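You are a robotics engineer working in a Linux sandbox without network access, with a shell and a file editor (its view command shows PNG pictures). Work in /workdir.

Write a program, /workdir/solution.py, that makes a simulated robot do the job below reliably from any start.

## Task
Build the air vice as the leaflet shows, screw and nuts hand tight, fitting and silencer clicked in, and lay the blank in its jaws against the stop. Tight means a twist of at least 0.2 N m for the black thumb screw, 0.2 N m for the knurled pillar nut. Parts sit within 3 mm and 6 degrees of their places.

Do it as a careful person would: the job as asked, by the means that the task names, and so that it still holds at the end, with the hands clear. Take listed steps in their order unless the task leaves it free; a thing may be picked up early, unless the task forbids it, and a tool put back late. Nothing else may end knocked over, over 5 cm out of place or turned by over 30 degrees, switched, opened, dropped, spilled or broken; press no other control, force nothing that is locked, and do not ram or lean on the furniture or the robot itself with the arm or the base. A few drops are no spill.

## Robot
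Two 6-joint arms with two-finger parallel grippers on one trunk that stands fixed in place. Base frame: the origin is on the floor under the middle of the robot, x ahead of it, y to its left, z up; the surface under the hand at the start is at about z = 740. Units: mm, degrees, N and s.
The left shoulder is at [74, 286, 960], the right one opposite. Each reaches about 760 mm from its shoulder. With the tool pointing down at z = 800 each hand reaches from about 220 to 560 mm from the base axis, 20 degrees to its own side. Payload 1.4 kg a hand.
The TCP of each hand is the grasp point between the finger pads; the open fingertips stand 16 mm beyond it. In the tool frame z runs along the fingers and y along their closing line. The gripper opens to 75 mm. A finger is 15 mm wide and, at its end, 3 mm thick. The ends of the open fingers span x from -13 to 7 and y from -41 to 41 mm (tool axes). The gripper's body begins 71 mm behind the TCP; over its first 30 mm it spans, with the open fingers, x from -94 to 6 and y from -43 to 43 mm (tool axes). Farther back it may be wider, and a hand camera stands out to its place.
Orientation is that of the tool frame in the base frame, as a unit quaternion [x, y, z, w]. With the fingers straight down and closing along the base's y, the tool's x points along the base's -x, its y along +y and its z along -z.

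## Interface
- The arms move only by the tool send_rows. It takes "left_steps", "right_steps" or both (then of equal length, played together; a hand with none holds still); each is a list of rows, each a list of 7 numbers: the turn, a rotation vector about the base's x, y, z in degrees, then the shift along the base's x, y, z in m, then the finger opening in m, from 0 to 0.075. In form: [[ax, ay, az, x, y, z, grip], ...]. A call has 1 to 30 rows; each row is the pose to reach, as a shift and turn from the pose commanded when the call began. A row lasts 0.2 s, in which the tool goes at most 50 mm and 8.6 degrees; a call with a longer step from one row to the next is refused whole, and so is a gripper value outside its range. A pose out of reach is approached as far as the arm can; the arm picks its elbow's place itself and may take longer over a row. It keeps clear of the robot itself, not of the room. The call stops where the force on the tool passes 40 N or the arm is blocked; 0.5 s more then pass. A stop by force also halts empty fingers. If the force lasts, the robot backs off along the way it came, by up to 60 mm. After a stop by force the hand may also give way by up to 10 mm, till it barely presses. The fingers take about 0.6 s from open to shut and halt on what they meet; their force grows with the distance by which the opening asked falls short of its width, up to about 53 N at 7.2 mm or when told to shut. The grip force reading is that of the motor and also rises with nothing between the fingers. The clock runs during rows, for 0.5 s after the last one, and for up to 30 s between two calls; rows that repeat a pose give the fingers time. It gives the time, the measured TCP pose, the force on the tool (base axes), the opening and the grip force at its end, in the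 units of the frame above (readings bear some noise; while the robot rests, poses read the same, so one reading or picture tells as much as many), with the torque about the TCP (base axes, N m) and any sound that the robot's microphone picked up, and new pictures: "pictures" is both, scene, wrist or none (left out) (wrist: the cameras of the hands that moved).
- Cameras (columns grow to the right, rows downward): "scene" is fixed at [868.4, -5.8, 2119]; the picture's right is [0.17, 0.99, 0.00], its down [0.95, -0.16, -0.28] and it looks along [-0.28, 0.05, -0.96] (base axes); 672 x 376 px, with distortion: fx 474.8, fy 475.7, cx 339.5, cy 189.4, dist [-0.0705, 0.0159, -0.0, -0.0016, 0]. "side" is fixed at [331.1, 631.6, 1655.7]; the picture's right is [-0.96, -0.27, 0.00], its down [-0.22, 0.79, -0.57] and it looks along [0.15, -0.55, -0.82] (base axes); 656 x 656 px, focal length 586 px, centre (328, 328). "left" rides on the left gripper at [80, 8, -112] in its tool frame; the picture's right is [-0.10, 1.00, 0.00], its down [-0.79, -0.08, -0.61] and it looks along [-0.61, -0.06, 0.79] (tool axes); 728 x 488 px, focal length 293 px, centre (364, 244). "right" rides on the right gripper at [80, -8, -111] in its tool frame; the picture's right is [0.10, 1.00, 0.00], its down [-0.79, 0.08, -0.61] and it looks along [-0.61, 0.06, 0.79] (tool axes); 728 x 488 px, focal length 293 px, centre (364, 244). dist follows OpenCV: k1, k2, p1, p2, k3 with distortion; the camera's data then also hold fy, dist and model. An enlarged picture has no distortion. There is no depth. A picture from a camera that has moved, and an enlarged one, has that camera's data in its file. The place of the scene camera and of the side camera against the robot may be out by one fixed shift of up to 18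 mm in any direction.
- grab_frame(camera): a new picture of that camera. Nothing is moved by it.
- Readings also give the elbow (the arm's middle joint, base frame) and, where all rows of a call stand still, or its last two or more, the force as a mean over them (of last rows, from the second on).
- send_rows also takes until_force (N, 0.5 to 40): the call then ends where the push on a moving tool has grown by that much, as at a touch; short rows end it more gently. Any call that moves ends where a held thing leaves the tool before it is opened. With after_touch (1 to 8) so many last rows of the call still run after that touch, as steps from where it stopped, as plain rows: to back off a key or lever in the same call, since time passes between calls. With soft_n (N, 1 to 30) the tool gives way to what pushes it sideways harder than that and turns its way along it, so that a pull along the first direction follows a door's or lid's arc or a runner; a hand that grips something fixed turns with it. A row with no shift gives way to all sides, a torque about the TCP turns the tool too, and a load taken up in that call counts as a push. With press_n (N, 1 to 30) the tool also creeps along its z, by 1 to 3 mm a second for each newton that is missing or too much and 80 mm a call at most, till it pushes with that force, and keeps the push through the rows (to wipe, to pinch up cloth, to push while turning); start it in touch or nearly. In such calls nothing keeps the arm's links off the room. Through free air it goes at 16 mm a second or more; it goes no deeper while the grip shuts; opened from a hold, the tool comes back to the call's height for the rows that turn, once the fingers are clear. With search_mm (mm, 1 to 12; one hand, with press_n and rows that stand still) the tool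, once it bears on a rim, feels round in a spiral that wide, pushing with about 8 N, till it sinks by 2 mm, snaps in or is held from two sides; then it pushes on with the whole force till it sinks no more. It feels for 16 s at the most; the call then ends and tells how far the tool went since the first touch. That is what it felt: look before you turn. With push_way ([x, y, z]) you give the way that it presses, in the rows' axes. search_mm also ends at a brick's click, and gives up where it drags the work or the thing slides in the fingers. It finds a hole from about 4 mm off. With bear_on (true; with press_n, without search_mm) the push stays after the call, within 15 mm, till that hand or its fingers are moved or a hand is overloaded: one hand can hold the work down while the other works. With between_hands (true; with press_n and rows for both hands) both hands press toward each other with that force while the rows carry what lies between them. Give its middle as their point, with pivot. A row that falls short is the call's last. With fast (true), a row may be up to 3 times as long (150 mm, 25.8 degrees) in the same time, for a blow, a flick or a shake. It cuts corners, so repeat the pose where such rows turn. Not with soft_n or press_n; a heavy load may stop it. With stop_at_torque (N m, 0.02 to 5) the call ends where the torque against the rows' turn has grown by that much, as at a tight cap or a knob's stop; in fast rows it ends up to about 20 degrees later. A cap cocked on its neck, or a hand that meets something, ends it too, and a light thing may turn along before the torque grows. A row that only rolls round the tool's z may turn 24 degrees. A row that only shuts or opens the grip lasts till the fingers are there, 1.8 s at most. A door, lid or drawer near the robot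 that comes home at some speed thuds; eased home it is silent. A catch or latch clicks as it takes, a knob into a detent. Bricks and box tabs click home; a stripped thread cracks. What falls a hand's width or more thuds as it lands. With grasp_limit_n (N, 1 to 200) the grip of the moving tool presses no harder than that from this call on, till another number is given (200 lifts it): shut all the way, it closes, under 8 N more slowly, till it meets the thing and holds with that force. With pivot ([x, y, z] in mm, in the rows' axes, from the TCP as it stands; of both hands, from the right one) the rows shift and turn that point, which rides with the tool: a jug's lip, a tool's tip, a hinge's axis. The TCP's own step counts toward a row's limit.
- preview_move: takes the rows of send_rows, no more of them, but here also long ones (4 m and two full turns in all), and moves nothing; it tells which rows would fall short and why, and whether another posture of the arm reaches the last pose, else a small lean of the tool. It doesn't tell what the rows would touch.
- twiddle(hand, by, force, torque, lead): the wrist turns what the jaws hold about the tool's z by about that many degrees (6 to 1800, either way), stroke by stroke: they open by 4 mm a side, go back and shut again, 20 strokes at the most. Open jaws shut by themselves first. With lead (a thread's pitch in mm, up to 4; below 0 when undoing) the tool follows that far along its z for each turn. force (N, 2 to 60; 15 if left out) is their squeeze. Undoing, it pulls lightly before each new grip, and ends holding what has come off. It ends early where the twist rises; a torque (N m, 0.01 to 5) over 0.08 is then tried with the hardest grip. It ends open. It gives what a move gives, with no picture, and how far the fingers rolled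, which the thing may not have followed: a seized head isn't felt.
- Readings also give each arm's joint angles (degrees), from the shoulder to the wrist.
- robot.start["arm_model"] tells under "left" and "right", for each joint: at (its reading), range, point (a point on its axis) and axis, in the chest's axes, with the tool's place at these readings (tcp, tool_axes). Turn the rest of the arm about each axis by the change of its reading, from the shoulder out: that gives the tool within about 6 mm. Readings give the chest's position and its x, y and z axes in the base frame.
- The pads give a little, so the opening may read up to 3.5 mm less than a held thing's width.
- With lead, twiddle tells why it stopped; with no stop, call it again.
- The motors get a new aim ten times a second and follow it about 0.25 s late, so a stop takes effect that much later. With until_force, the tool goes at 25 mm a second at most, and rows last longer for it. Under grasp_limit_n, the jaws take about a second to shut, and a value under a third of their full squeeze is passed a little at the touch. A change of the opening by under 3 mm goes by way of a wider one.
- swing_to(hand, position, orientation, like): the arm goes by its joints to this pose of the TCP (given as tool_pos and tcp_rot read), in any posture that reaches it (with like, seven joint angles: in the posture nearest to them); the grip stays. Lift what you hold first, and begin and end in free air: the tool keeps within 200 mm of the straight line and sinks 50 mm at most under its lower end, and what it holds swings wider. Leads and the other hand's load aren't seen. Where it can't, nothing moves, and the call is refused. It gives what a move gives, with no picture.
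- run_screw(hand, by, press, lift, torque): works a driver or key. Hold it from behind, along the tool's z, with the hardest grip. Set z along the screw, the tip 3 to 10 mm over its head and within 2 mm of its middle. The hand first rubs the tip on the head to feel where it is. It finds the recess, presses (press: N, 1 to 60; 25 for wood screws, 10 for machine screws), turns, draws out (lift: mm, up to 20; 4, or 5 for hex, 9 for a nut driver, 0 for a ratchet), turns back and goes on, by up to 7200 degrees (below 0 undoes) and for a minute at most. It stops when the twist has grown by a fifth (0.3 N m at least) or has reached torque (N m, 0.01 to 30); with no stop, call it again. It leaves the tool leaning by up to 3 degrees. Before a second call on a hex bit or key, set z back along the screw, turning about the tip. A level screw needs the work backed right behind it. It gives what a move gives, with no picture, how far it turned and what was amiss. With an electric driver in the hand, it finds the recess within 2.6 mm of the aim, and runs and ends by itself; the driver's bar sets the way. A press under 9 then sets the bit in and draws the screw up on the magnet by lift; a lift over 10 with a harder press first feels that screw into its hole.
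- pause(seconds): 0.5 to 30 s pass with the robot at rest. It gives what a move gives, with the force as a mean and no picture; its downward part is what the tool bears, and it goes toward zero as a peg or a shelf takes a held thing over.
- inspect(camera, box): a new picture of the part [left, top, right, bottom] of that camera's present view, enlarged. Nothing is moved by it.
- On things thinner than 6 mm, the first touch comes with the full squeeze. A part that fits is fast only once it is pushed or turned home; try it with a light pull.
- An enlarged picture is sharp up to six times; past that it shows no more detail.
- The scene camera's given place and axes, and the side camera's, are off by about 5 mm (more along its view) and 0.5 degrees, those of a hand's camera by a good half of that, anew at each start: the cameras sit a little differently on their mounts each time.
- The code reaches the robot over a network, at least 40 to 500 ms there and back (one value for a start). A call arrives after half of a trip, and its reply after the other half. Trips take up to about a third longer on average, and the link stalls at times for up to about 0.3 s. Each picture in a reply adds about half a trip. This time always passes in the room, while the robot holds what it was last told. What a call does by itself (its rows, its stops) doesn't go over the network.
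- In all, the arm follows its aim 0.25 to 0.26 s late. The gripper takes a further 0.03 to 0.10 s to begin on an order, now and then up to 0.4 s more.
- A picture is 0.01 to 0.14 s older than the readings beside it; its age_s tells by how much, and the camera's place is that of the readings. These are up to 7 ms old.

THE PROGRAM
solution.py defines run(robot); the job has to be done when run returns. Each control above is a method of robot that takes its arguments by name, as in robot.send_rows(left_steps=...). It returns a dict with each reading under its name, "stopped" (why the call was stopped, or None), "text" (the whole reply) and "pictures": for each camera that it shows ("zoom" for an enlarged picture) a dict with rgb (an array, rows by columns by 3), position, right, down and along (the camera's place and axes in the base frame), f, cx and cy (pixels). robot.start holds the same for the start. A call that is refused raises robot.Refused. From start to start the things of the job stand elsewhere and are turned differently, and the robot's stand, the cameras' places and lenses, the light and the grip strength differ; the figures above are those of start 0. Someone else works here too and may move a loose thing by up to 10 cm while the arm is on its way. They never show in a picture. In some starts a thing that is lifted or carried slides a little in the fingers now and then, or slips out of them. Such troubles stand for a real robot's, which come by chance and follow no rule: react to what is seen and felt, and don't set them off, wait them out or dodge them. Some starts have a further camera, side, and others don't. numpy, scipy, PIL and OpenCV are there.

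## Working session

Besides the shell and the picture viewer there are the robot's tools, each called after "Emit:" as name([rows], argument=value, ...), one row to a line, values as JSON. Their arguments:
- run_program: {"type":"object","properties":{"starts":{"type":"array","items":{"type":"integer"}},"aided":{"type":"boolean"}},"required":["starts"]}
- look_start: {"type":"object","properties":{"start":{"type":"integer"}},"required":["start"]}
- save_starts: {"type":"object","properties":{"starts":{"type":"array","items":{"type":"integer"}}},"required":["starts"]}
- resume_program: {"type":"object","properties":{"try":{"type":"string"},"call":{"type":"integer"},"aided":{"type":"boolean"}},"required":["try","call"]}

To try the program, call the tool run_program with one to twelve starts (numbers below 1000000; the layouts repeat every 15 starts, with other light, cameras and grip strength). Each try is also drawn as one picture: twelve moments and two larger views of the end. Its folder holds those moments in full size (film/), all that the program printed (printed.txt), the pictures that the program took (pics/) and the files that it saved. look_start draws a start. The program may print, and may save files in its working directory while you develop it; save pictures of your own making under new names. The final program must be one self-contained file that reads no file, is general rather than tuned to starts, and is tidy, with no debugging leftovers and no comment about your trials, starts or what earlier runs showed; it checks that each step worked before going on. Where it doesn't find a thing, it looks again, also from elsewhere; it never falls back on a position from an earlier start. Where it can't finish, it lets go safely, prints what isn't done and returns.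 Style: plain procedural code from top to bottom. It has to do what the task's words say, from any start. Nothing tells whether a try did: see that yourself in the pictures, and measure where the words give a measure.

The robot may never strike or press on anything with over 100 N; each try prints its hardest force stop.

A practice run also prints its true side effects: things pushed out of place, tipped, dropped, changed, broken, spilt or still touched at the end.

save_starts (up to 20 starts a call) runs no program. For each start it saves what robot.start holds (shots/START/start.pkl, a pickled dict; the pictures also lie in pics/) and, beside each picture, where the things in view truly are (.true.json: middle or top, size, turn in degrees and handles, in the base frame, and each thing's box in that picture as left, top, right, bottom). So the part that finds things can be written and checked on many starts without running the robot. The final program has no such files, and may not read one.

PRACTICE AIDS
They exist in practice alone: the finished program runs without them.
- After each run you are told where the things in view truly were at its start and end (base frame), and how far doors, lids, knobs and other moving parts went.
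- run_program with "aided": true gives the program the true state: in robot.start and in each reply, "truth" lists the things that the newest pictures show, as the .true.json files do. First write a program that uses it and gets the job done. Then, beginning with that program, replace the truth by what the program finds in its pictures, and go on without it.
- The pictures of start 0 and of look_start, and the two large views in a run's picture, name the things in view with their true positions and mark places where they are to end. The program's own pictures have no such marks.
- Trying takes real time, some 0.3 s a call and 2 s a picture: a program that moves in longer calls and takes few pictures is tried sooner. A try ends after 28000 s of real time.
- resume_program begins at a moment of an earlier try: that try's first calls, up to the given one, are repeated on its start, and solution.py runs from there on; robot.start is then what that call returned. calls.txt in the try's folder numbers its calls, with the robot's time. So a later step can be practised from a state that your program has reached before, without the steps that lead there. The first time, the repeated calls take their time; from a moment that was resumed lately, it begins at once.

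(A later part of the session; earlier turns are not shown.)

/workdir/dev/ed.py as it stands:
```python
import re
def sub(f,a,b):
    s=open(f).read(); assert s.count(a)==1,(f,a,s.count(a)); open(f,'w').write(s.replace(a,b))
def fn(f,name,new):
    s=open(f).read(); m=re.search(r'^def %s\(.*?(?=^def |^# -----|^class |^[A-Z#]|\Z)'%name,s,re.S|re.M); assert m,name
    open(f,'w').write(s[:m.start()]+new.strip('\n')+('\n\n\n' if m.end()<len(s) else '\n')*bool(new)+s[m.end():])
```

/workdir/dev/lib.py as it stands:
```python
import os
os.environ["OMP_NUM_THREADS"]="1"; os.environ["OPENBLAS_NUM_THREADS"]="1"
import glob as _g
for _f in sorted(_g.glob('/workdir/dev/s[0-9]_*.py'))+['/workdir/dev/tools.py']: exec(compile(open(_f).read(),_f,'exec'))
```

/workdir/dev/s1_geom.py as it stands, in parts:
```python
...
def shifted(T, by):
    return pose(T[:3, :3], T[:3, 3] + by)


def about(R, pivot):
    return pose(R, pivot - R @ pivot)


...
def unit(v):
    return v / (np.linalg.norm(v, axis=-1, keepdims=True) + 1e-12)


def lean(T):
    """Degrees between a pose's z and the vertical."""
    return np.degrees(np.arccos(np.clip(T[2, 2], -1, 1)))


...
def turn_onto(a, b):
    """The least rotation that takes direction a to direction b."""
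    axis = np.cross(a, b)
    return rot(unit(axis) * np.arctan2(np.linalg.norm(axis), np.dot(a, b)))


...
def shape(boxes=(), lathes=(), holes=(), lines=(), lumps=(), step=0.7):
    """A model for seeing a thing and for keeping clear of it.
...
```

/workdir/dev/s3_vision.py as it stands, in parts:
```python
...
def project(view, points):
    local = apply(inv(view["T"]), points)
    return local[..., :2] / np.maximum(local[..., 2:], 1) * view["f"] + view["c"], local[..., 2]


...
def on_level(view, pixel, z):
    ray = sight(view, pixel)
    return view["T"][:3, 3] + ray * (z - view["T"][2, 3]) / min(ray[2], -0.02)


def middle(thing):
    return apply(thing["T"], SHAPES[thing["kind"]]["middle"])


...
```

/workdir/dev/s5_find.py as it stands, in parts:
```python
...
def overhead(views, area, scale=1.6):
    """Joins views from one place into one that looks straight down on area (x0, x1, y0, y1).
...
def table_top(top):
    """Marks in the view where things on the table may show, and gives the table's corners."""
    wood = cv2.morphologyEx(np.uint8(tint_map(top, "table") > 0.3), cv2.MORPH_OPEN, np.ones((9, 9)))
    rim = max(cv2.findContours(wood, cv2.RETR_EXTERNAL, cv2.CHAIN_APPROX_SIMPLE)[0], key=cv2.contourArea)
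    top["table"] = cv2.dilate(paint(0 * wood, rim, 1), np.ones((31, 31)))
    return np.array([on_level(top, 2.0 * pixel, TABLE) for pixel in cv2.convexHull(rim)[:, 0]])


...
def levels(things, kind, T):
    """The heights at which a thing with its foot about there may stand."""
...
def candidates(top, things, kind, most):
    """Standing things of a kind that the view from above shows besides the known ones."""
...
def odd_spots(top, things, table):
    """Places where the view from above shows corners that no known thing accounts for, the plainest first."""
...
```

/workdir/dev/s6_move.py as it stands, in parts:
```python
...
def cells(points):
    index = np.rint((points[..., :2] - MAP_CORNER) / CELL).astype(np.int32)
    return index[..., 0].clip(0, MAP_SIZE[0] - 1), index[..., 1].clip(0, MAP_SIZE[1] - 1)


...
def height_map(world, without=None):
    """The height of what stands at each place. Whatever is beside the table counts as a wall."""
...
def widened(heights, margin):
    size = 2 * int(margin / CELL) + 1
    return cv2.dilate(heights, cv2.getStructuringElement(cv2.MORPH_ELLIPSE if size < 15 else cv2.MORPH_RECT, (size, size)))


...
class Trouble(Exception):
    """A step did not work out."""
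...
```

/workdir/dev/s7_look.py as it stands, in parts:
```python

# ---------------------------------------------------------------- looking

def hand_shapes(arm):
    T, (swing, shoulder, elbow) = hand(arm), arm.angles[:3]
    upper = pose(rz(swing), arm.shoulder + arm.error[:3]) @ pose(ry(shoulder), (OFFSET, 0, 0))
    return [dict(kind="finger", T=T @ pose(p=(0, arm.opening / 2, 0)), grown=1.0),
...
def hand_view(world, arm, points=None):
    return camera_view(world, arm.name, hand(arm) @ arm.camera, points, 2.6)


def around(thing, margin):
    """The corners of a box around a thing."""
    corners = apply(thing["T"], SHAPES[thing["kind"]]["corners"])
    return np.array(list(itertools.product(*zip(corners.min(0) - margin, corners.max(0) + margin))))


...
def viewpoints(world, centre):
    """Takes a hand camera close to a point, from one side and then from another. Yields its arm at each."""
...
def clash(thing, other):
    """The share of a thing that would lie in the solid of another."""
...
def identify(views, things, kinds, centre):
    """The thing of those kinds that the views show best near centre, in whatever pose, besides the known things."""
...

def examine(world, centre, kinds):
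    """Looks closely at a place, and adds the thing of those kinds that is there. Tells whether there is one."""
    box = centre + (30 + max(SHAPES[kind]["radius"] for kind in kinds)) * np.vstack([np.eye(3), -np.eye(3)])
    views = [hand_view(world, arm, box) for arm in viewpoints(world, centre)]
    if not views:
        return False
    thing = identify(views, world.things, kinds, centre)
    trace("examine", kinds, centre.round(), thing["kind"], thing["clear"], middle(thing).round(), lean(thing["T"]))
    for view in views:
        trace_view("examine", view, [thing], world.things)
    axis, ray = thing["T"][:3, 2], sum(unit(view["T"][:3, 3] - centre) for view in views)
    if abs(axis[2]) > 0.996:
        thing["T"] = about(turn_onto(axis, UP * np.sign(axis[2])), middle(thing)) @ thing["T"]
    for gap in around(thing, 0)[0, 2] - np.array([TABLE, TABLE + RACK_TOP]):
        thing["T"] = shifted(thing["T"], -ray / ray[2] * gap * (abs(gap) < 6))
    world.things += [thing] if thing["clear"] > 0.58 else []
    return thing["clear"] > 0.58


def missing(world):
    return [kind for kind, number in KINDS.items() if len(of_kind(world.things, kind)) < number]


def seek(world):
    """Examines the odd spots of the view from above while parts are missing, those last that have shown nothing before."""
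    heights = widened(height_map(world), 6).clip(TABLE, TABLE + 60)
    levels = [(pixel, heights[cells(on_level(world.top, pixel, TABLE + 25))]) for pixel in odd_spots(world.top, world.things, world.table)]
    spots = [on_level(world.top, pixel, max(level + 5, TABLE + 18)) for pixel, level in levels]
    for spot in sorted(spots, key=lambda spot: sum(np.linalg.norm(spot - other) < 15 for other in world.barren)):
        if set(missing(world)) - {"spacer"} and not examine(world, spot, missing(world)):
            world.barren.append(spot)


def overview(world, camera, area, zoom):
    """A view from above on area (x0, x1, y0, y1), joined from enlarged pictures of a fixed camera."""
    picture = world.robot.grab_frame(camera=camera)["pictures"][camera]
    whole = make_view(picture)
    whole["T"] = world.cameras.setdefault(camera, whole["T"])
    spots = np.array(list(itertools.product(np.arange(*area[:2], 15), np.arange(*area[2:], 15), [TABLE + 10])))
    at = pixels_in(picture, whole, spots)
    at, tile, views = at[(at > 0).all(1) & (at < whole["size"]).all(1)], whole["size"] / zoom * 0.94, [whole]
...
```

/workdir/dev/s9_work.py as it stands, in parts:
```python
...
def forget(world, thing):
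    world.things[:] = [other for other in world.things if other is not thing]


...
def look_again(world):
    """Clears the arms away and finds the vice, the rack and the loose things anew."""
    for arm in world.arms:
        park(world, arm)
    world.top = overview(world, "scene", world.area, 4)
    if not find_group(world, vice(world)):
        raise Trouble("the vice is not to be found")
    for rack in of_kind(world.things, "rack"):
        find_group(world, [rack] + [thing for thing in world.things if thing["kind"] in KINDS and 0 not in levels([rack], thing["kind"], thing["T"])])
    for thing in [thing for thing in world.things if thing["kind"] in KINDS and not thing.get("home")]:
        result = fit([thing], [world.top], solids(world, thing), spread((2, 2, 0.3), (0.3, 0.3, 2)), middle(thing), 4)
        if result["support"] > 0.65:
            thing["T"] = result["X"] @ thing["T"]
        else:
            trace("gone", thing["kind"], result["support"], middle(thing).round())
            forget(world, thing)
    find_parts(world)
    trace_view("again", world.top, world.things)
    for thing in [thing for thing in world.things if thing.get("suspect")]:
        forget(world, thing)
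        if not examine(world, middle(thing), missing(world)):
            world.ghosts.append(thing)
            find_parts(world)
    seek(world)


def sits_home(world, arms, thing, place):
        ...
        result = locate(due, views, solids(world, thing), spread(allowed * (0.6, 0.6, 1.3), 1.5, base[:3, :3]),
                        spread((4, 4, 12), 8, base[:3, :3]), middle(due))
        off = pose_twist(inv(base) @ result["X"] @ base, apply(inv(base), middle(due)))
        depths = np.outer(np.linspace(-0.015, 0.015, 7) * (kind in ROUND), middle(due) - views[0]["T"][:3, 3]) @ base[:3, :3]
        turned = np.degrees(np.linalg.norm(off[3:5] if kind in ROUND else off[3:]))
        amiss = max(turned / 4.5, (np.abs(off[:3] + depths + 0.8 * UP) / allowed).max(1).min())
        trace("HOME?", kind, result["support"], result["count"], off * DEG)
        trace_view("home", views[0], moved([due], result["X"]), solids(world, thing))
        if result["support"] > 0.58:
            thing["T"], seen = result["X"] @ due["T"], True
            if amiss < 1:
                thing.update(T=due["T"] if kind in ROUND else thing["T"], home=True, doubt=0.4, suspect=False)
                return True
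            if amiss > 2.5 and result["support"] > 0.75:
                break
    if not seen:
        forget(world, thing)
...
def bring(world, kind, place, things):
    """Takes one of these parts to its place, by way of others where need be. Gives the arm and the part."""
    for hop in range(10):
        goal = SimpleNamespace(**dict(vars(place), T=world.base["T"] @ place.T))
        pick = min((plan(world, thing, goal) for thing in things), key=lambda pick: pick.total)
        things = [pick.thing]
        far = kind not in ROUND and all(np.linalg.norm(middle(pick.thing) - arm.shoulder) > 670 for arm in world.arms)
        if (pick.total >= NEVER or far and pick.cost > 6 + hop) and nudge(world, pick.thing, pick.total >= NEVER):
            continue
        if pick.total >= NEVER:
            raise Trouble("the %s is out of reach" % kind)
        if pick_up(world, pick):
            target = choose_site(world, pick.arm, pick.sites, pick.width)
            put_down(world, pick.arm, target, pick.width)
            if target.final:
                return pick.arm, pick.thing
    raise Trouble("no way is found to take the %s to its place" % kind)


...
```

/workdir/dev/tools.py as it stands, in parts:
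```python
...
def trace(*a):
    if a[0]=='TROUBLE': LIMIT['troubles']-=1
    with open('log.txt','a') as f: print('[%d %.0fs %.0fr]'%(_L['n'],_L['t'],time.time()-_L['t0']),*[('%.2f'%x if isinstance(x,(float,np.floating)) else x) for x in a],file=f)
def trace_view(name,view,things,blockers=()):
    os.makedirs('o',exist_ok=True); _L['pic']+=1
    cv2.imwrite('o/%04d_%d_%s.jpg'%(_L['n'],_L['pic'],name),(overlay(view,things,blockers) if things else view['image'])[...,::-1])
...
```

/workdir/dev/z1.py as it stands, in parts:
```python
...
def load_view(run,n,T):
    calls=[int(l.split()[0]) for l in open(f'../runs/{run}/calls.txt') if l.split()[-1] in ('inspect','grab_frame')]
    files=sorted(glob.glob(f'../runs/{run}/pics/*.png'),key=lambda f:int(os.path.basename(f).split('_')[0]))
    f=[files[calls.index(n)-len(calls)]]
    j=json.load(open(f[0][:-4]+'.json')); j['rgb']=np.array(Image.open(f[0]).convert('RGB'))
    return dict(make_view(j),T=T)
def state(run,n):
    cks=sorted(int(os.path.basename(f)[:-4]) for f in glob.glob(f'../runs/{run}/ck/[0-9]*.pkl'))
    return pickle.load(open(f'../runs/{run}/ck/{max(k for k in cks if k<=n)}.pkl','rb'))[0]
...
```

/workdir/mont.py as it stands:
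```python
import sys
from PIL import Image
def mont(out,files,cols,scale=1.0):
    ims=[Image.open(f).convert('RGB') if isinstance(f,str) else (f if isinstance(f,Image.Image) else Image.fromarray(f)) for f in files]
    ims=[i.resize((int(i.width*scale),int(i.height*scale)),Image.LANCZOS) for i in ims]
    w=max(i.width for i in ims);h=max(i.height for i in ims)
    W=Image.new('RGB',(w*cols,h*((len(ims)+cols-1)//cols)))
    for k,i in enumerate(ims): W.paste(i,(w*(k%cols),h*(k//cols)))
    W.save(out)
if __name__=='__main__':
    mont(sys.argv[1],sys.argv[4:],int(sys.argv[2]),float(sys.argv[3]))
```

```bash
cd /workdir; dev/S 047_start18 047_start20 047_start37 047_start27; grep -h "HOME? guard\|HOME? blank" runs/047_*/log.txt; grep -n " pin" runs/047_start37/log.txt | head; ls runs/047_start37/o | tail -3; ls runs/047_start37/o | head -3
```

```text
== 047_start18
55 dowel;72 dowel;89 fixed;168 screw;186 slider;204 keeper;268 keeper;302 cylinder;412 nut;530 nut;595 nut;663 nut;679 soft;700 soft;732 guard;753 silencer;789 fitting;806 pin;840 blank;
== 047_start20
56 dowel;72 dowel;89 fixed;160 screw;176 slider;222 keeper;233 T l held thing left tool; comm;275 keeper;294 cylinder;433 nut;541 nut;608 nut;678 nut;698 soft;743 soft;761 guard;778 silencer;794 fitting;814 pin;847 blank;
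== 047_start37
75 dowel;91 dowel;108 fixed;186 screw;204 slider;219 T l held thing left tool; comm;258 keeper;288 keeper;305 cylinder;427 nut;558 nut;624 nut;736 nut;752 soft;773 soft;811 guard;827 silencer;843 fitting;843 T pin is out of reach;855 T pin is out of reach;865 T pin is out of reach;875 T pin is out of reach;885 T pin is out of reach;895 T pin is out of reach;905 T pin is out of reach;915 T pin is out of reach;925 T pin is out of reach;
== 047_start27
57 dowel;74 dowel;101 fixed;211 screw;229 slider;246 keeper;256 T l force on tool passed its limit;307 keeper;330 cylinder;468 nut;612 nut;683 nut;787 nut;793 T l held thing left tool; comm;832 soft;864 soft;927 guard;949 silencer;966 fitting;986 pin;1019 blank;
[732 2016s 2392r] HOME? guard 0.82 272 [-1.32 -1.58 -0.12 -0.1   0.4  -0.3 ]
[840 2250s 2613r] HOME? blank 0.88 360 [-0.34  0.54  0.42 -1.01  0.01 -0.04]
[761 2005s 2455r] HOME? guard 0.93 299 [-1.52 -1.42  0.65 -1.    0.15  0.21]
[847 2185s 2617r] HOME? blank 0.94 326 [ 0.68 -0.58 -0.87 -0.07 -0.07  0.08]
[902 2610s 2959r] HOME? guard 0.93 237 [-0.36 -1.52  7.1  18.09 -0.19 -0.62]
[927 2675s 3011r] HOME? guard 0.96 240 [-1.34  0.18 -0.08 -0.52  0.07  0.17]
[1019 2884s 3182r] HOME? blank 0.95 329 [ 0.06 -0.45  0.1  -0.86  0.22 -0.03]
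[811 2252s 2660r] HOME? guard 0.98 74 [-0.42 -0.03  0.19 -0.17 -0.52  1.08]
23:[44 101s 148r] examine ['pin'] [ 456. -165.  798.] pin 0.31 [ 430. -181.  776.] 23.94
26:[48 113s 163r] examine ['pin'] [ 456. -217.  798.] pin 0.29 [ 436. -197.  795.] 42.53
29:[52 125s 179r] examine ['pin'] [ 457. -111.  798.] pin 0.34 [449. -86. 815.] 77.41
32:[56 137s 195r] examine ['pin'] [ 426. -185.  761.] pin 0.89 [ 416. -188.  776.] 0.64
208:[231 554s 680r] gone pin 0.15 [ 417. -189.  773.]
211:[236 573s 697r] examine ['pin'] [399. 740. 758.] pin 0.44 [379. 756. 748.] 94.75
214:[240 584s 707r] examine ['pin'] [709. 741. 758.] pin 0.58 [675. 743. 754.] 97.18
819:[843 2313s 2718r] TROUBLE the pin is out of reach
822:[855 2322s 2734r] TROUBLE the pin is out of reach
825:[865 2322s 2748r] TROUBLE the pin is out of reach
0905_100_again.jpg
0915_101_again.jpg
0925_102_again.jpg
0013_1_survey.jpg
0044_2_examine.jpg
0044_3_examine.jpg
```

```bash
cd /workdir; ls runs/047_start37/o | grep -E "^0(056|23|24)"; python3 - <<'E'
import cv2,glob,numpy as np
a=cv2.imread('runs/047_start37/o/0013_1_survey.jpg'); print(a.shape)
b=cv2.imread('runs/047_start37/o/0925_102_again.jpg')
s=1500/a.shape[1] if a.shape[1]>a.shape[0] else 1500/a.shape[0]
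cv2.imwrite('v/m.png',np.vstack([cv2.resize(x,None,fx=s,fy=s,interpolation=cv2.INTER_AREA) for x in (a,b)]) if a.shape[1]>a.shape[0] else np.hstack([cv2.resize(x,None,fx=s,fy=s,interpolation=cv2.INTER_AREA) for x in (a,b)]))
E
python3 mont.py v/n.png 2 0.7 runs/047_start37/o/0056_*  runs/047_start37/o/0240_*; cat dev/s5_find.py
```

```text
0056_8_examine.jpg
0056_9_examine.jpg
0231_35_again.jpg
0236_36_examine.jpg
0236_37_examine.jpg
0240_38_examine.jpg
0240_39_examine.jpg
0242_40_closely.jpg
0249_41_held.jpg
0249_42_held.jpg
(904, 2104, 3)


# ---------------------------------------------------------------- finding things

def overhead(views, area, scale=1.6):
    """Joins views from one place into one that looks straight down on area (x0, x1, y0, y1).

    The first view is the widest, and the others take over its brightness.
    """
    eye = views[0]["T"][:3, 3]
    size = np.array([area[3] - area[2], area[1] - area[0]]) * scale // 2 * 2
    top = dict(T=pose(rz(90) @ DOWN, eye), f=scale * (eye[2] - TABLE), size=size.astype(int), cache={},
               c=np.array([area[3] - eye[1], area[1] - eye[0]]) * scale)
    total, weights = 0, 0
    for i, view in enumerate(views):
        to, of = (np.array([[v["f"], 0, v["c"][0]], [0, v["f"], v["c"][1]], [0, 0, 1]]) @ v["T"][:3, :3].T
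                  for v in (top, view))
        ramp = np.minimum(*np.meshgrid(*(np.minimum(np.arange(n), np.arange(n)[::-1]) for n in view["size"])))
        layers = np.dstack([view["image"], np.minimum(ramp, 25)]).astype(np.uint8)
        layers = cv2.warpPerspective(layers, to @ np.linalg.inv(of), top["size"])
        image, weight = layers[..., :3].astype(np.float32), layers[..., 3:].astype(np.float32)
        if i == 0:
            wide, total, weights = image, image * 0.5, np.full_like(weight, 0.5)
        both = (weight[::8, ::8, 0] > 0) & (wide[::8, ::8, 1] > 0)
        if i and both.any():
            total += image * np.median((wide[::8, ::8][both] + 1) / (image[::8, ::8][both] + 1), axis=0) * weight
            weights += weight
    top["image"] = np.clip(total / weights, 0, 255).astype(np.uint8)
    return top


# Colours are logarithms of red / green, green / blue and green, less the table's: (mean, tolerance).
STEEL, BLACK = ((-0.23, -0.29, 0.5), (0.08, 0.1, 0.6)), ((-0.23, -0.31, -0.5), (0.08, 0.1, 0.45))
TINTS = dict(base=((-0.33, -0.42, 0), (0.12, 0.12, 0.5)), rack=((-0.03, 0.01, 0.22), (0.08, 0.12, 0.14)),
             fixed=BLACK, screw=BLACK, slider=((0.8, -0.1, -0.5), (0.35, 0.25, 0.9)),
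             keeper=((-0.1, 0.4, 0.5), (0.16, 0.45, 0.7)), guard=((-0.05, 0.85, 0.4), (0.13, 0.3, 0.6)),
             pin=((0.4, 0.3, 0), (0.15, 0.3, 0.6)), fitting=((-0.8, -0.85, -0.2), (0.35, 0.35, 1.1)),
             silencer=((0.1, 0.55, -0.1), (0.12, 0.25, 0.7)), table=((0, 0, 0), (0.08, 0.12, 0.8)))
KINDS = dict(cylinder=1, slider=1, fixed=1, blank=1, guard=1, keeper=2, soft=2, screw=1, nut=4, spacer=1, pin=1,
             fitting=1, silencer=1, dowel=2)
SINKS = dict(pin=12, dowel=12, screw=12, silencer=8, fitting=8)  # into the rack's holes
LOOK_ALIKE = dict(base=[0, 180], rack=[0, 180], keeper=[0, 180], fixed=[0, 180], blank=[0, 90])


def tint_map(top, kind):
    """How well (0 to 1) each pixel of the halved view has the colour of that kind of thing."""
    if "colours" not in top["cache"]:
        colours = cv2.transform(np.log(halved(top, 1) + 3), np.array([[1.0, -1, 0], [0, 1, -1], [0, 1, 0]]))
        sample = colours[::4, ::4].reshape(-1, 3)
        wood = sample[(np.abs(sample[:, :2] - (0.28, 0.33)) < (0.14, 0.15)).all(1)]
        colours -= np.float32(np.median(wood, axis=0) if len(wood) else (0.27, 0.31, 4.8))
        sample = colours[::8, ::8]
        wood = np.float32((np.abs(sample) < (0.1, 0.15, 0.8)).all(2))
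        light = cv2.GaussianBlur(sample[..., 2] * wood, (0, 0), 14) / (cv2.GaussianBlur(wood, (0, 0), 14) + 1e-3)
        colours[..., 2] -= cv2.resize(light, colours.shape[1::-1])
        top["cache"]["colours"] = colours
    mean, tolerance = np.float32(TINTS.get(kind, STEEL))
    odd = cv2.transform(np.square((top["cache"]["colours"] - mean) / tolerance), np.ones((1, 3)))
    return np.exp(-0.5 * odd * np.sqrt(odd))


def paint(mask, pixels, value):
    cv2.fillConvexPoly(mask, cv2.convexHull(np.rint(pixels).clip(-9999, 9999).astype(np.int32)), value)
    return mask


def table_top(top):
    """Marks in the view where things on the table may show, and gives the table's corners."""
    wood = cv2.morphologyEx(np.uint8(tint_map(top, "table") > 0.3), cv2.MORPH_OPEN, np.ones((9, 9)))
    rim = max(cv2.findContours(wood, cv2.RETR_EXTERNAL, cv2.CHAIN_APPROX_SIMPLE)[0], key=cv2.contourArea)
    top["table"] = cv2.dilate(paint(0 * wood, rim, 1), np.ones((31, 31)))
    return np.array([on_level(top, 2.0 * pixel, TABLE) for pixel in cv2.convexHull(rim)[:, 0]])


def unexplained(top, things):
    """1 where the halved view shows none of the known things, or only the rack's board."""
    mask = cv2.erode(np.uint8(halved(top, 1)[..., 1] > 0), np.ones((7, 7)))
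    for thing in things:
        for piece in SHAPES[thing["kind"]]["pieces"][thing["kind"] == "rack":]:
            paint(mask, project(top, apply(thing["T"], piece))[0] / 2, 0)
    return mask


def rests(kind):
    """The poses in which a thing can lie on a level surface, the upright one first."""
    model = SHAPES[kind]
    volumes = [ConvexHull(piece).volume for piece in model["pieces"]]
    planes = ConvexHull(model["corners"] - np.average(model["centres"], 0, volumes)).equations
    ups = [UP]
    for plane in sorted(planes, key=lambda plane: abs(plane[2])):
        up = -plane[:3] if kind not in ROUND else np.array([np.hypot(*plane[:2]), 0, -plane[2]])
        if plane[3] > planes[planes[:, :3] @ plane[:3] > 0.7, 3].max() - 0.2 and max(ups @ up) < 0.97:
            ups.append(up)
    return [resting(kind, turn_onto(up + (1e-6, 0, 0), UP)) for up in ups]


def resting(kind, R):
    """The pose with that turn which puts a thing on z = 0, its middle over the origin."""
    model = SHAPES[kind]
    return pose(R, -np.r_[(R @ model["middle"])[:2], (model["corners"] @ R[2]).min()])


def stencil(kind, rest):
    """What shows of a thing from straight above: edge points, their directions, points just inside and outside."""
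    thing, eye = dict(kind=kind, T=rest), UP * 900
    points, directions, gaps = outline(thing, eye)
    shown = ~hidden(points, eye, [thing]) & (np.abs(directions[:, 2]) < 0.95)
    length = np.cumsum(gaps * shown)
    chosen = np.searchsorted(length, (np.arange(70) + 0.5) / 70 * length[-1])
    points, directions = points[chosen], directions[chosen]
    across = unit(np.cross(directions, UP)) * np.clip(SHAPES[kind]["radius"] / 20, 2.5, 5)
    beside = np.vstack([points + across, points - across])
    inside = hidden(eye + (beside - eye) * 1.2, eye, [thing])
    return points, directions, beside[inside][::2], beside[~inside][::2]


def sightings(top, tint, kind, rest, most):
    """The best places for a thing in that rest: score, pose about a point of it, that point's height and pixel."""
    points, directions, inside, outside = stencil(kind, rest)
    anchor, extent = points.mean(0), np.ptp(points[:, :2], axis=0)
    offsets, depth = np.vstack([points, inside, outside]) - anchor, top["T"][2, 3] - TABLE - anchor[2]
    maps = np.concatenate([edge_maps(top, 1), np.uint8(tint * 255)[None]]).ravel()
    likely = cv2.blur(tint, (int(0.5 * extent.min()) + 4,) * 2) * top["table"]
    stride = 1 if extent.max() < 40 else 2
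    pixels = np.argwhere(likely[::stride, ::stride] > (0.22 if extent.max() > 100 else 0.1))[:, ::-1] * stride
    parallax = np.rint(offsets[:, 2, None, None] / depth * (pixels - top["c"] / 2)).astype(np.int32)
    spots = (pixels + parallax) @ [1, tint.shape[1]]
    best, turns = np.zeros(len(pixels)), np.zeros(len(pixels))
    span = 45 if kind == "leaflet" else 0.1 if kind in ROUND and abs(rest[2, 2]) > 0.99 else 180
    for turn in np.arange(-span, span, np.clip(300 / extent.max(), 1.4, 15)):
        axes = rz(-turn) @ top["T"][:3, :2]
        along, channels = directions @ axes, np.full(len(offsets), 8)
        channels[:len(along)] = np.rint(np.arctan2(along[:, 0], -along[:, 1]) * 8 / np.pi) % 8
        at = np.rint(offsets @ axes * top["f"] / 2 / depth).astype(int) @ [1, tint.shape[1]] + channels * tint.size
        under = np.split(maps.take(at[:, None] + spots, mode="clip"), [len(points), len(points) + len(inside)])
        edges, within, beyond = (rows.sum(0, dtype=np.uint16) / (255 * max(len(rows), 1)) for rows in under)
        score = (edges + 0.05) * (within - 0.5 * beyond)
        turns[score > best] = turn
        best = np.maximum(best, score)
    found = []
    while len(found) < most and best.max(initial=0) > 0.03:
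        i = best.argmax()
        found.append((best[i], pose(rz(turns[i])) @ shifted(rest, -anchor), anchor[2], 2.0 * pixels[i]))
        best[np.linalg.norm(pixels - pixels[i], axis=1) < max(10, 0.25 * extent.min())] = 0
    return found


def levels(things, kind, T):
    """The heights at which a thing with its foot about there may stand."""
    found = {0}
    for rack in of_kind(things, "rack"):
        x, y, _ = apply(inv(rack["T"]), T[:3, 3])
        if abs(x) < 140 and abs(y) < 57:
            found = {RACK_TOP} | (found if abs(x) > 130 or abs(y) > 47 else set())
            for u, v, _, radius in RACK_HOLES if kind in SINKS else ():
                if np.hypot(x - u, y - v) < 6 and (radius > 5 or kind not in ("pin", "dowel")):
                    found = {RACK_TOP - SINKS[kind]}
    return found


def candidates(top, things, kind, most):
    """Standing things of a kind that the view from above shows besides the known ones."""
    tint = tint_map(top, kind)
    if kind not in ("rack", "slider", "fitting", "silencer"):
        light = top["cache"]["colours"][..., 2] > (-0.2 if kind in ("dowel", "pin") else -9)
        tint = np.maximum(tint, light * (tint_map(top, "table") < 0.1) * np.where(halved(top, 1)[..., 1] > 215, 0.7, 0.4))
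    tint = np.float32(tint * unexplained(top, things))
    poses = [resting(kind, ry(tilt)) for tilt in ((0, 180) if kind == "nut" else (0,))]
    seen = sorted((s for rest in poses for s in sightings(top, tint, kind, rest, most)), key=lambda s: -s[0])
    found = []
    for score, T, height, pixel in seen[:most + len(poses) - 1]:
        for level, turn in itertools.product((0, 4, 8, RACK_TOP), LOOK_ALIKE.get(kind, [0])):
            thing = dict(kind=kind, T=shifted(T, on_level(top, pixel, TABLE + level + height)), doubt=1.5)
            thing["T"] = about(rz(turn), middle(thing)) @ thing["T"]
            if level in levels(things, kind, thing["T"]):
                result = fit([thing], [top], things, spread((3, 3, 15 if kind == "base" else 0.3), (0.3, 0.3, 5)), middle(thing), 3)
                clear = (result["support"] + score) * min(1, result["count"] / 12) - 0.1 * (lean(T) > 1)
                found.append(dict(thing, T=result["X"] @ thing["T"], clear=clear))
    return found


def inside(points, thing, grown=0.0):
    """Which points lie within the thing."""
    planes = SHAPES[thing["kind"]]["planes"]
    return (planes[..., :3] @ apply(inv(thing["T"]), points).T + planes[..., 3:] < grown).all(1).any(0)


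def overlap(eye, one, other):
    """Whether two things that were seen from eye can only be two readings of the same thing."""
    def covered(a, b):
        points = apply(a["T"], SHAPES[a["kind"]]["corners"]) * 0.6 + 0.4 * middle(a)
        return hidden(eye + 1.2 * (points - eye), eye, [b]).mean() + 2 * inside(points, b).mean()
    return max(covered(one, other), covered(other, one)) > 0.45


def find(top, things, wanted, least, ghosts=()):
    """Adds to things the clearest sightings of the wanted kinds, up to their numbers. Ghosts are sightings known to be false."""
    found, taken = [], list(ghosts)
    for kind, number in wanted.items():
        if len(of_kind(things, kind)) < number:
            found += candidates(top, things, kind, number + 2)
    for thing in sorted(found, key=lambda thing: -thing["clear"]):
        if (thing["clear"] > least and len(of_kind(things, thing["kind"])) < wanted[thing["kind"]]
                and not any(overlap(top["T"][:3, 3], thing, other) for other in taken)):
            things.append(thing)
            taken.append(thing)


def odd_spots(top, things, table):
    """Places where the view from above shows corners that no known thing accounts for, the plainest first."""
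    image = cv2.GaussianBlur(np.log(halved(top, 1) + 25), (0, 0), 0.8)
    mask = cv2.erode(paint(np.zeros(image.shape[:2], np.uint8), project(top, table)[0] / 2, 1), np.ones((9, 9)))
    mask &= cv2.erode(unexplained(top, of_kind(things, "leaflet")), np.ones((15, 15)))
    for pixel in project(top, visible_edges(top, things, [], 2.0, 99999)[0])[0] / 2:
        cv2.circle(mask, np.rint(pixel).astype(int), 3, 0, -1)
    gx, gy = (np.tanh(2 * cv2.Sobel(image, -1, *way)) * mask[..., None] for way in ((1, 0), (0, 1)))
    xx, yy, xy = (cv2.GaussianBlur(g.mean(2), (0, 0), 7) for g in (gx * gx, gy * gy, gx * gy))
    odd, spots = xx + yy - np.hypot(xx - yy, 2 * xy), []
    while odd.max() > 0.1 and len(spots) < 8:
        blobs = cv2.connectedComponents(np.uint8(odd > 0.35 * odd.max()))[1]
        blob = blobs == blobs.flat[odd.argmax()]
        spots.append(2.0 * np.argwhere(blob).mean(0)[::-1])
        odd[cv2.dilate(np.uint8(blob), np.ones((15, 15))) > 0] = 0
    return spots


def of_kind(things, kind):
    return [thing for thing in things if thing["kind"] == kind]
```

View /workdir/v/m.png

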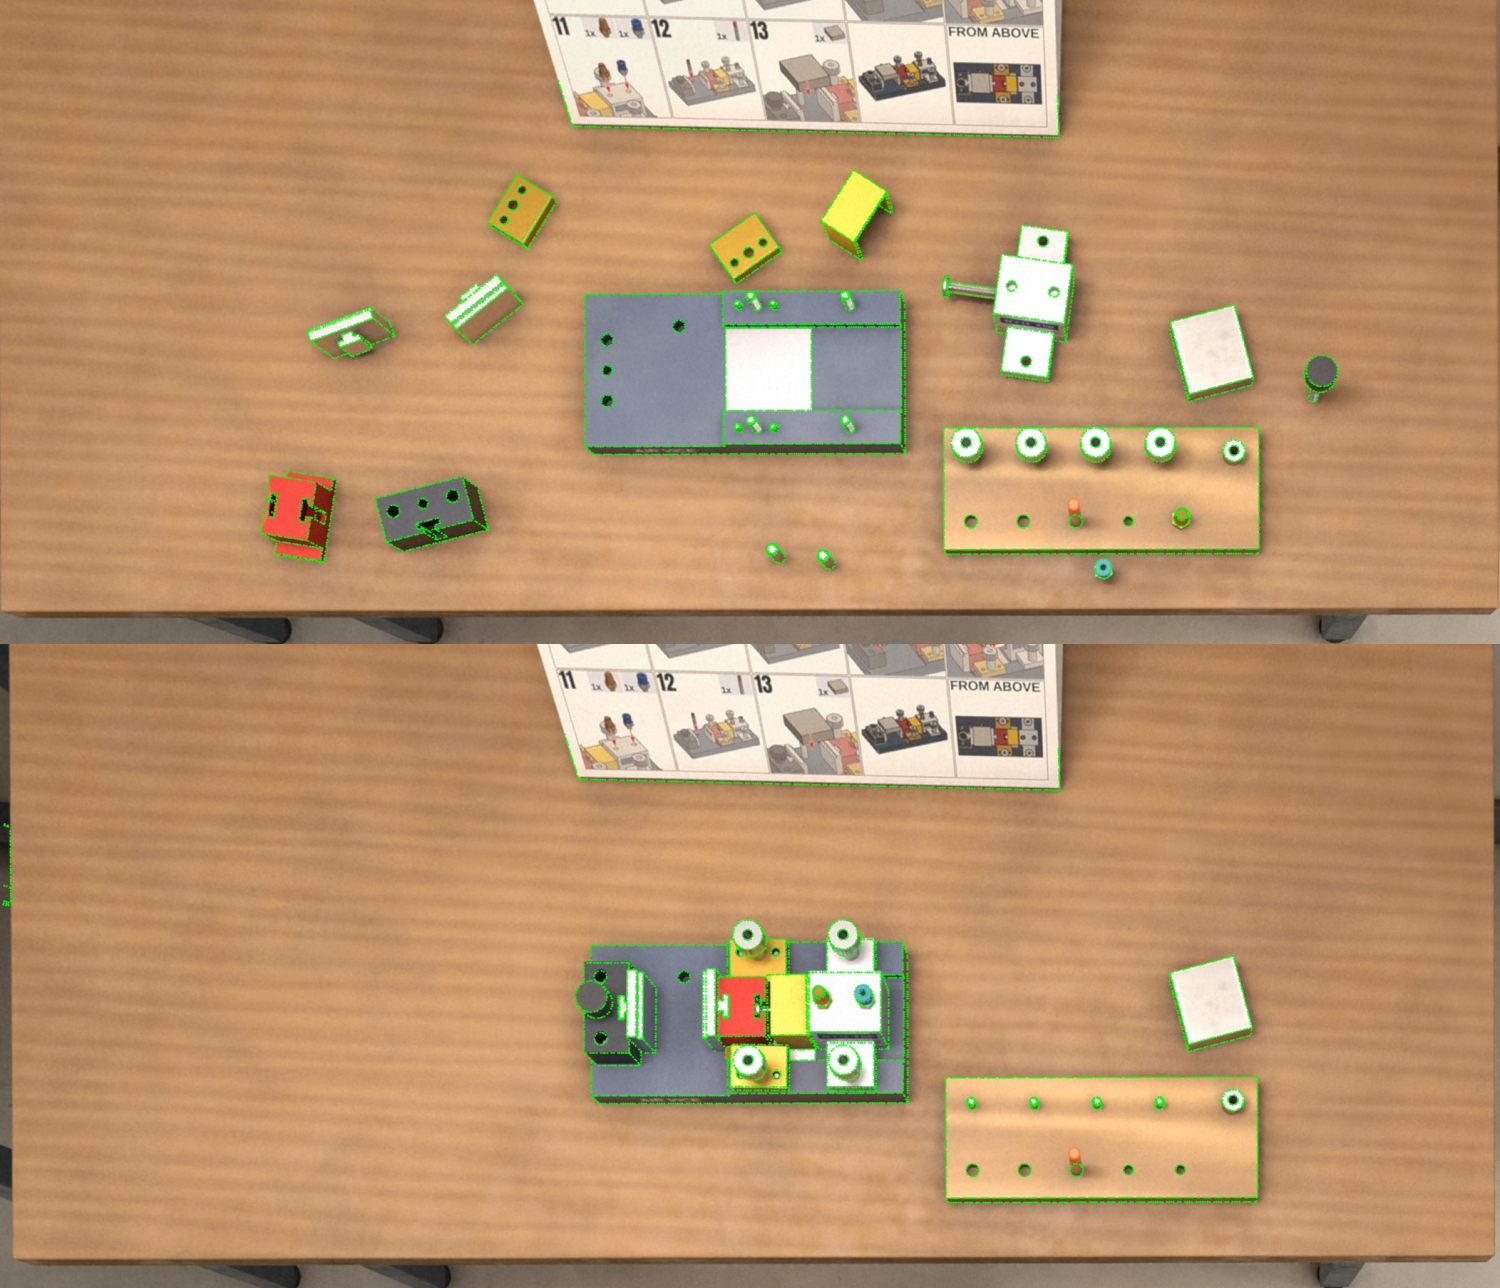

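View /workdir/v/n.png

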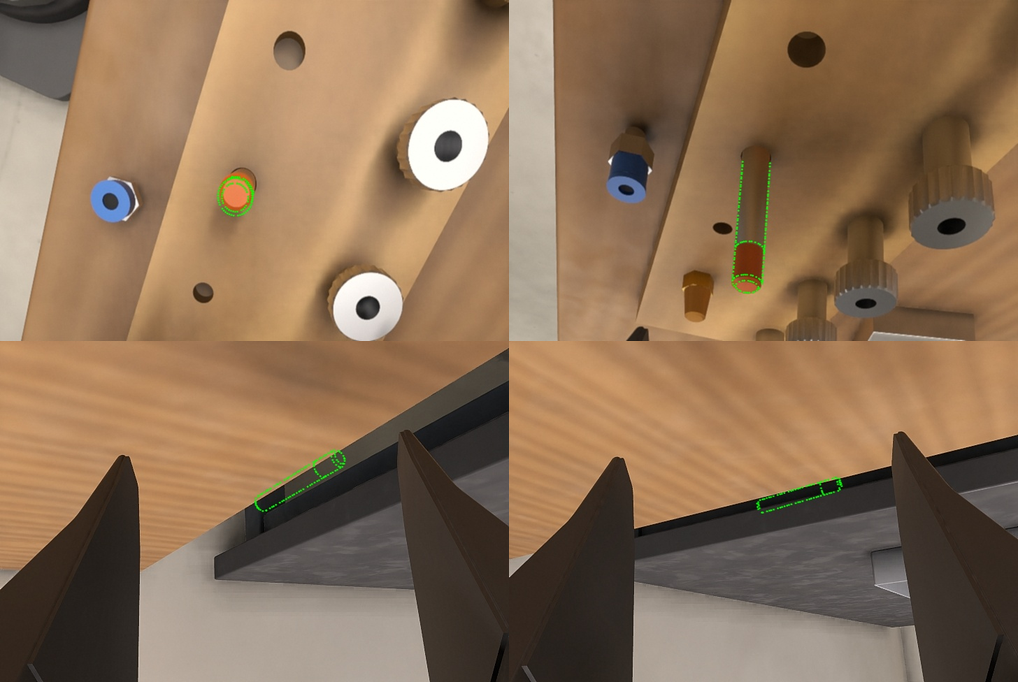

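```bash
cd /workdir/dev; cat > y6.py <<'E'
exec(open('z1.py').read().split("if __name")[0])
def top_at(run,n,w):
    kinds={int(l.split()[0]):l.split()[-1] for l in open(f'../runs/{run}/calls.txt')}
    k=n
    while kinds[k]=='inspect': k-=1
    top=overhead([load_view(run,i,w.cameras['scene']) for i in range(k,n+1)],w.area); table_top(top); return top
if __name__=='__main__':
  for run in sys.argv[1:]:
    n=int(sorted(glob.glob(f'../runs/{run}/o/*survey*'))[0].split('/')[-1][:4])
    w=state(run,n+8); top=top_at(run,n,w); big=[t for t in w.things if t['kind'] not in ROUND]; s=run
    for kind,number in KINDS.items():
        if kind in ROUND:
            c=sorted(candidates(top,big,kind,number+2),key=lambda t:-t['clear']); u=[]
            for t in c:
                if all(np.linalg.norm(middle(t)-middle(o))>12 for o in u): u.append(t)
            s+=' %s %s|%s'%(kind[:3],','.join('%.2f'%t['clear'] for t in u[number-1:number]),','.join('%.2f'%t['clear'] for t in u[number:number+1]))
    print(s)
E
python3 y6.py $(cd ../runs; ls -d 040* 041* 046* 047*)
```

```text
040_start30 scr 1.30|0.77 nut 1.19| spa 0.70|0.69 pin 1.23|0.96 fit 1.55| sil 0.53|0.32 dow 1.20|0.62
040_start34 scr 1.34|0.73 nut 1.24|0.64 spa 1.29|0.73 pin 1.25|1.14 fit 1.38| sil 1.05|0.32 dow 1.26|0.61
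040_start36 scr 1.65|0.91 nut 1.41| spa 1.46|0.66 pin 1.22|0.90 fit 1.42| sil 1.22|0.47 dow 1.11|0.62
040_start39 scr 1.46|1.45 nut 1.27| spa 1.46|0.78 pin 1.35|0.92 fit 1.49| sil 1.19| dow 1.11|0.59
041_start38 scr 1.50|1.00 nut 0.75|0.73 spa 1.35|0.76 pin 1.27|0.96 fit 1.37| sil 1.21|0.24 dow 1.31|0.61
041_start41 scr 1.50|0.79 nut 1.13| spa 1.45|0.99 pin 1.26|0.84 fit 0.81| sil 1.26|0.45 dow 1.20|0.83
041_start45 scr 1.46|0.80 nut 1.31|0.61 spa 0.69|0.66 pin 1.24|0.89 fit 1.52| sil 0.64| dow 1.16|0.65
041_start49 scr 1.49|1.12 nut 1.38| spa 1.42|0.84 pin 1.23|0.84 fit 1.32| sil 1.21| dow 0.96|0.63
046_start16 scr 1.50|0.96 nut 1.31| spa 1.30|0.92 pin 1.40|0.93 fit 1.50| sil 1.09|0.32 dow 1.06|0.61
046_start19 scr 1.40|0.73 nut 0.76| spa 1.26|0.67 pin 1.23|1.10 fit 1.42| sil 1.02|0.34 dow 1.22|0.62
046_start25 scr 1.47|0.91 nut 1.37|1.35 spa 1.26|0.78 pin 1.44|0.99 fit 1.50| sil 1.22|0.28 dow 1.13|0.58
046_start26 scr 1.41|0.90 nut 1.12|0.59 spa 1.23|0.94 pin 1.21|0.64 fit 0.78| sil 1.10|0.39 dow 1.09|0.70
047_start18 scr 1.33|1.32 nut 0.79| spa 1.17|0.72 pin 1.31|1.18 fit 1.28| sil 1.11|0.45 dow 1.27|0.61
047_start20 scr 1.29|0.64 nut 1.14|1.12 spa 1.17|0.54 pin 1.23|1.10 fit 1.47| sil 1.12| dow 1.28|0.72
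047_start27 scr 1.41|0.92 nut 1.29| spa 0.84|0.69 pin 1.35|1.00 fit 1.42| sil 1.16|0.39 dow 1.25|0.64
047_start37 scr 1.47|0.98 nut 1.34| spa 1.40|0.80 pin 1.10|0.99 fit 1.24| sil 1.24|0.34 dow 1.26|0.95
```

```bash
cd /workdir/dev; python3 - <<'E'
from ed import *
fn('s7_look.py','examine','''def examine(world, centre, kinds):
    """Looks closely at a place. Gives the thing of those kinds that shows best there."""
    box = centre + (30 + max(SHAPES[kind]["radius"] for kind in kinds)) * np.vstack([np.eye(3), -np.eye(3)])
    views = [hand_view(world, arm, box) for arm in viewpoints(world, centre)]
    if not views:
        return dict(clear=0)
    thing = identify(views, world.things, kinds, centre)
    trace("examine", kinds, centre.round(), thing["kind"], thing["clear"], middle(thing).round(), lean(thing["T"]))
    for view in views:
        trace_view("examine", view, [thing], world.things)
    axis, ray, floors = thing["T"][:3, 2], sum(unit(view["T"][:3, 3] - centre) for view in views), (0, RACK_TOP)
    if abs(axis[2]) > 0.996:
        thing["T"] = about(turn_onto(axis, UP * np.sign(axis[2])), middle(thing)) @ thing["T"]
        floors = levels(world.things, thing["kind"], thing["T"])
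    gap = min((around(thing, 0)[0, 2] - TABLE - floor for floor in floors), key=abs)
    return dict(thing, T=shifted(thing["T"], -ray / ray[2] * gap * (abs(gap) < 6)))
''')
fn('s7_look.py','seek','''def seek(world):
    """Examines the odd spots of the view from above while parts are missing, those last that have shown nothing before.

    A faint sighting counts only when no other spot shows that part better.
    """
    heights, unsure = widened(height_map(world), 6).clip(TABLE, TABLE + 60), []
    tops = [(pixel, heights[cells(on_level(world.top, pixel, TABLE + 25))]) for pixel in odd_spots(world.top, world.things, world.table)]
    spots = [on_level(world.top, pixel, max(top + 5, TABLE + 18)) for pixel, top in tops]
    for spot in sorted(spots, key=lambda spot: sum(np.linalg.norm(spot - other) < 15 for other in world.barren)):
        if set(missing(world)) - {"spacer"}:
            thing = examine(world, spot, missing(world))
            (world.things if thing["clear"] > PLAIN else unsure).append(thing)
            world.barren += [spot] * int(thing["clear"] < FAINT)
    for thing in sorted(unsure, key=lambda thing: -thing["clear"]):
        if thing["clear"] > FAINT and thing["kind"] in missing(world) and sum(clash(thing, other) for other in world.things) < 0.3:
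            world.things.append(thing)
''')
sub('s7_look.py','''# ---------------------------------------------------------------- looking
''','''# ---------------------------------------------------------------- looking

FAINT, PLAIN = 0.58, 0.7  # shares of a thing's edges that a picture bears out

''')
sub('s9_work.py','''        if not examine(world, middle(thing), missing(world)):
            world.ghosts.append(thing)
''','''        seen = examine(world, middle(thing), missing(world))
        if seen["clear"] > FAINT:
            world.things.append(seen)
        else:
            world.ghosts.append(thing)
''')
sub('s9_work.py','''        if pick.total >= NEVER:
            raise Trouble("the %s is out of reach" % kind)''','''        if pick.total >= NEVER:
            forget(world, pick.thing)
            world.ghosts.append(pick.thing)
            raise Trouble("the %s is out of reach" % kind)''')
sub('s9_work.py','if result["support"] > 0.58:','if result["support"] > FAINT:')
sub('s5_find.py','project(top, table)[0] / 2, 1), np.ones((9, 9)))','project(top, table)[0] / 2, 1), np.ones((9, 33)))')
E
cd ..; W=150 dev/G 047_start27 246 307 bear height vice| head -50; W=130 dev/G 047_start27 886 927 bearings vice| head -50
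```

```text
246 HOME? keeper 0.94 161 [-0.31 -0.37 0.13 -0.73 -0.08 -0.17]
246 DONE keeper
246 nudge keeper left 18.27 [-33. 9. 0.] [-11. 88. 32. 2. 6. -92.] 55.00 [32. -8. 3.]
247 alight [3.3 0.2 7.6 -0.2 -0.5 0.3] J3 35 True
248 closely keeper 0.97 243 [4.31 0.08 -5.98 0.09 0.12 0.08]
249 alight [0. -0.5 -5.2 -0.4 -1.3 0.1] J3 26 False
250 nudged [-43.5 10.03 -31.43] [12.7 -1.7 -3.4]
253 closely keeper 0.97 199 [9.46 -2.89 4.75 0.04 -0.39 -1.84]
253 nudge keeper left 8.87 [-52. 15. 0.] [-11. 86. 30. 10. 5. -77.] 50.00 [32. -9. 4.]
254 alight [-10.6 2.6 -26.5 0.7 2.4 -0.] J3 31 True
255 closely keeper 0.95 177 [4.58 -0.63 -1.2 0.26 -0.36 -0.1]
256 STOPPED stopped in row 14 (left hand): the force on the tool passed its limit at 40 N (the readings are from after the stop); the commanded pose i
256 TROUBLE stopped in row 14 (left hand): the force on the tool passed its limit at 40 N (the readings are from after the stop); the commanded pose i
272 group base 0.93 0 [0.14 -0.07 0. -0. -0. 0.01]
272 group rack 0.97 0 [0.08 -0.04 0. -0. -0. 0.04]
272 gone keeper 0.51 [741. 112. 745.]
272 nudge keeper left 8.03 [-33. 10. 0.] [-11. 82. 41. 4. 5. -92.] 50.00 [32. -10. 3.]
274 alight [0.2 1.2 1.6 0. -0. -0.1] J3 42 True
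275 closely keeper 0.98 251 [1.61 0.01 -3.75 0.01 -0.01 -0.14]
276 alight [2.1 -0.7 1.1 0.1 -0.6 0.1] J3 38 False
277 nudged [-28.63 8.86 1.09] [6.6 -1. 0.]
280 closely keeper 0.97 203 [-9.8 1.85 2.65 -0. -0.35 0.67]
280 plan keeper left pick 6.55 direct 2000.00 1.32 via 5.73 tilt 40.23 J3 38.03
281 alight [-8.6 1.8 -19.9 0.7 2.3 -0.1] J3 35 True
282 closely keeper 0.91 171 [3.62 -0.72 -0.35 -0.03 0.18 0.45]
283 alight [3.8 0.2 2.1 0.1 -0.8 -0.1] J3 32 False
284 gripped 35.00 [-4.04 1.18 1.28 -0.08 -0.89 0.22]
285 site False 5.62 [460. 50. 740.] gap 9
286 alight [7. -0.7 9.4 0.1 -1.7 -0.] J3 113 True
287 held keeper 0.93 277 [-1.58 -0.13 2.03 -0.17 0.23 -0.3]
288 alight [1.9 -3. 4.2 -0.3 -0.9 0.] J3 114 False
288 peck 0 [3.1 2. 2.2] early 0
290 plan keeper left pick 0.06 direct 1.32 1.32 via 1000.00 tilt 20.00 J3 86.81
291 alight [-0.4 -0.7 0.2 -0.6 -0.1 0.2] J3 84 True
292 closely keeper 0.99 302 [0.2 -4.81 -0.57 -0.69 0.08 -0.56]
293 alight [0.6 -1. 1.3 -0.2 -0.3 -0.3] J3 86 False
294 gripped 47.40 [-1.44 0.48 -0.75 -0.14 -0.23 0.37]
295 site True 1.42 [547. 92. 768.] gap 6.50
296 alight [-0.5 -1.5 -0.6 0.2 -0. -0.2] J3 65 True
299 held keeper 0.96 345 [-0.11 -0.28 -1.01 0.2 -0.03 0.22]
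300 alight [1. -1.1 1.4 -0.1 -0. 0.] J3 66 False
300 peck 0 [1.1 1. 22.7] early 0
307 HOME? keeper 0.95 318 [-0.28 0.13 -0.28 -0.26 0.27 0.33]
307 DONE keeper
307 plan cylinder right pick 0.24 direct 2.92 0.47 via 1000.00 tilt 40.51 J3 73.71
888 alight [0. -0. 0.9 -0. -0.1 -0.2] J3 71 True
889 closely guard 0.97 219 [-0.4 -2.07 0.79 -1.21 0.07 -0.1]
890 alight [0.7 0.3 -0.3 0.2 -0.2 0.1] J3 75 False
891 gripped 31.70 [0.67 0.59 -0.16 -0.12 0.24 -0.01]
892 site True 5.34 [592. 63. 762.] gap 9
893 alight [-0.1 0.1 -1.5 -0.1 0.2 -0.1] J3 57 True
896 held guard 0.95 265 [0.55 -0.1 -1. 0.04 0.59 -0.23]
897 alight [2.1 -2.2 2.2 -0.2 -0.5 0.1] J3 59 False
897 peck 0 [2.4 2.4 16.3] early 16.08
902 HOME? guard 0.93 237 [-0.36 -1.52 7.1 18.09 -0.19 -0.62]
902 plan guard left rough pick 1.85 direct 2000.00 8.45 via 13.65 tilt 26.79 J3 66.52
903 alight [0.8 1. -0.5 -0.2 0. 0.2] J3 60 True
904 closely guard 0.91 264 [-0.94 -2. 0.1 -0.38 -0.98 -0.21]
905 alight [-0.3 -0.3 1.2 -0. 0.2 0.1] J3 68 False
906 gripped 50.00 [-0.92 -0.11 -0.77 0.06 0.05 -0.08]
907 site False 13.65 [460. 10. 740.] gap 9
908 alight [0.1 0.7 1.2 -0.1 -0.1 -0.2] J3 66 True
909 held guard 0.92 386 [-0.69 1.07 0.47 -1.03 1.27 -0.12]
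910 alight [1.2 -1.1 2.8 0. -0.2 0.1] J3 65 False
910 peck 0 [1.1 1.3 0.8] early 0
912 plan guard left pick 1.13 direct 8.40 8.40 via 1000.00 tilt 30.00 J3 99.82
913 alight [-0.5 -0.9 -0.1 -0.1 0.1 0.] J3 97 True
914 closely guard 0.96 220 [2.7 0.54 1.52 -0.27 0.19 0.24]
915 alight [0.3 -0.6 0. -0.1 -0.1 0.1] J3 99 False
916 gripped 31.70 [-0.72 -0.2 0.14 -0. -0.2 -0.11]
917 site True 4.98 [592. 63. 762.] gap 9
918 alight [0.2 0.2 -0.7 -0.2 0.1 0.2] J3 57 True
921 held guard 0.95 265 [-0.43 0.03 0.25 0.29 -0.05 -0.62]
922 alight [0.6 -1.4 2. -0. -0.4 0.] J3 58 False
922 peck 0 [1.4 0.8 16.] early 15.18
927 HOME? guard 0.96 240 [-1.34 0.18 -0.08 -0.52 0.07 0.17]
927 DONE guard
927 plan silencer right pick 0.29 direct 0.59 0.36 via 1000.00 tilt 44.96 J3 149.61
```

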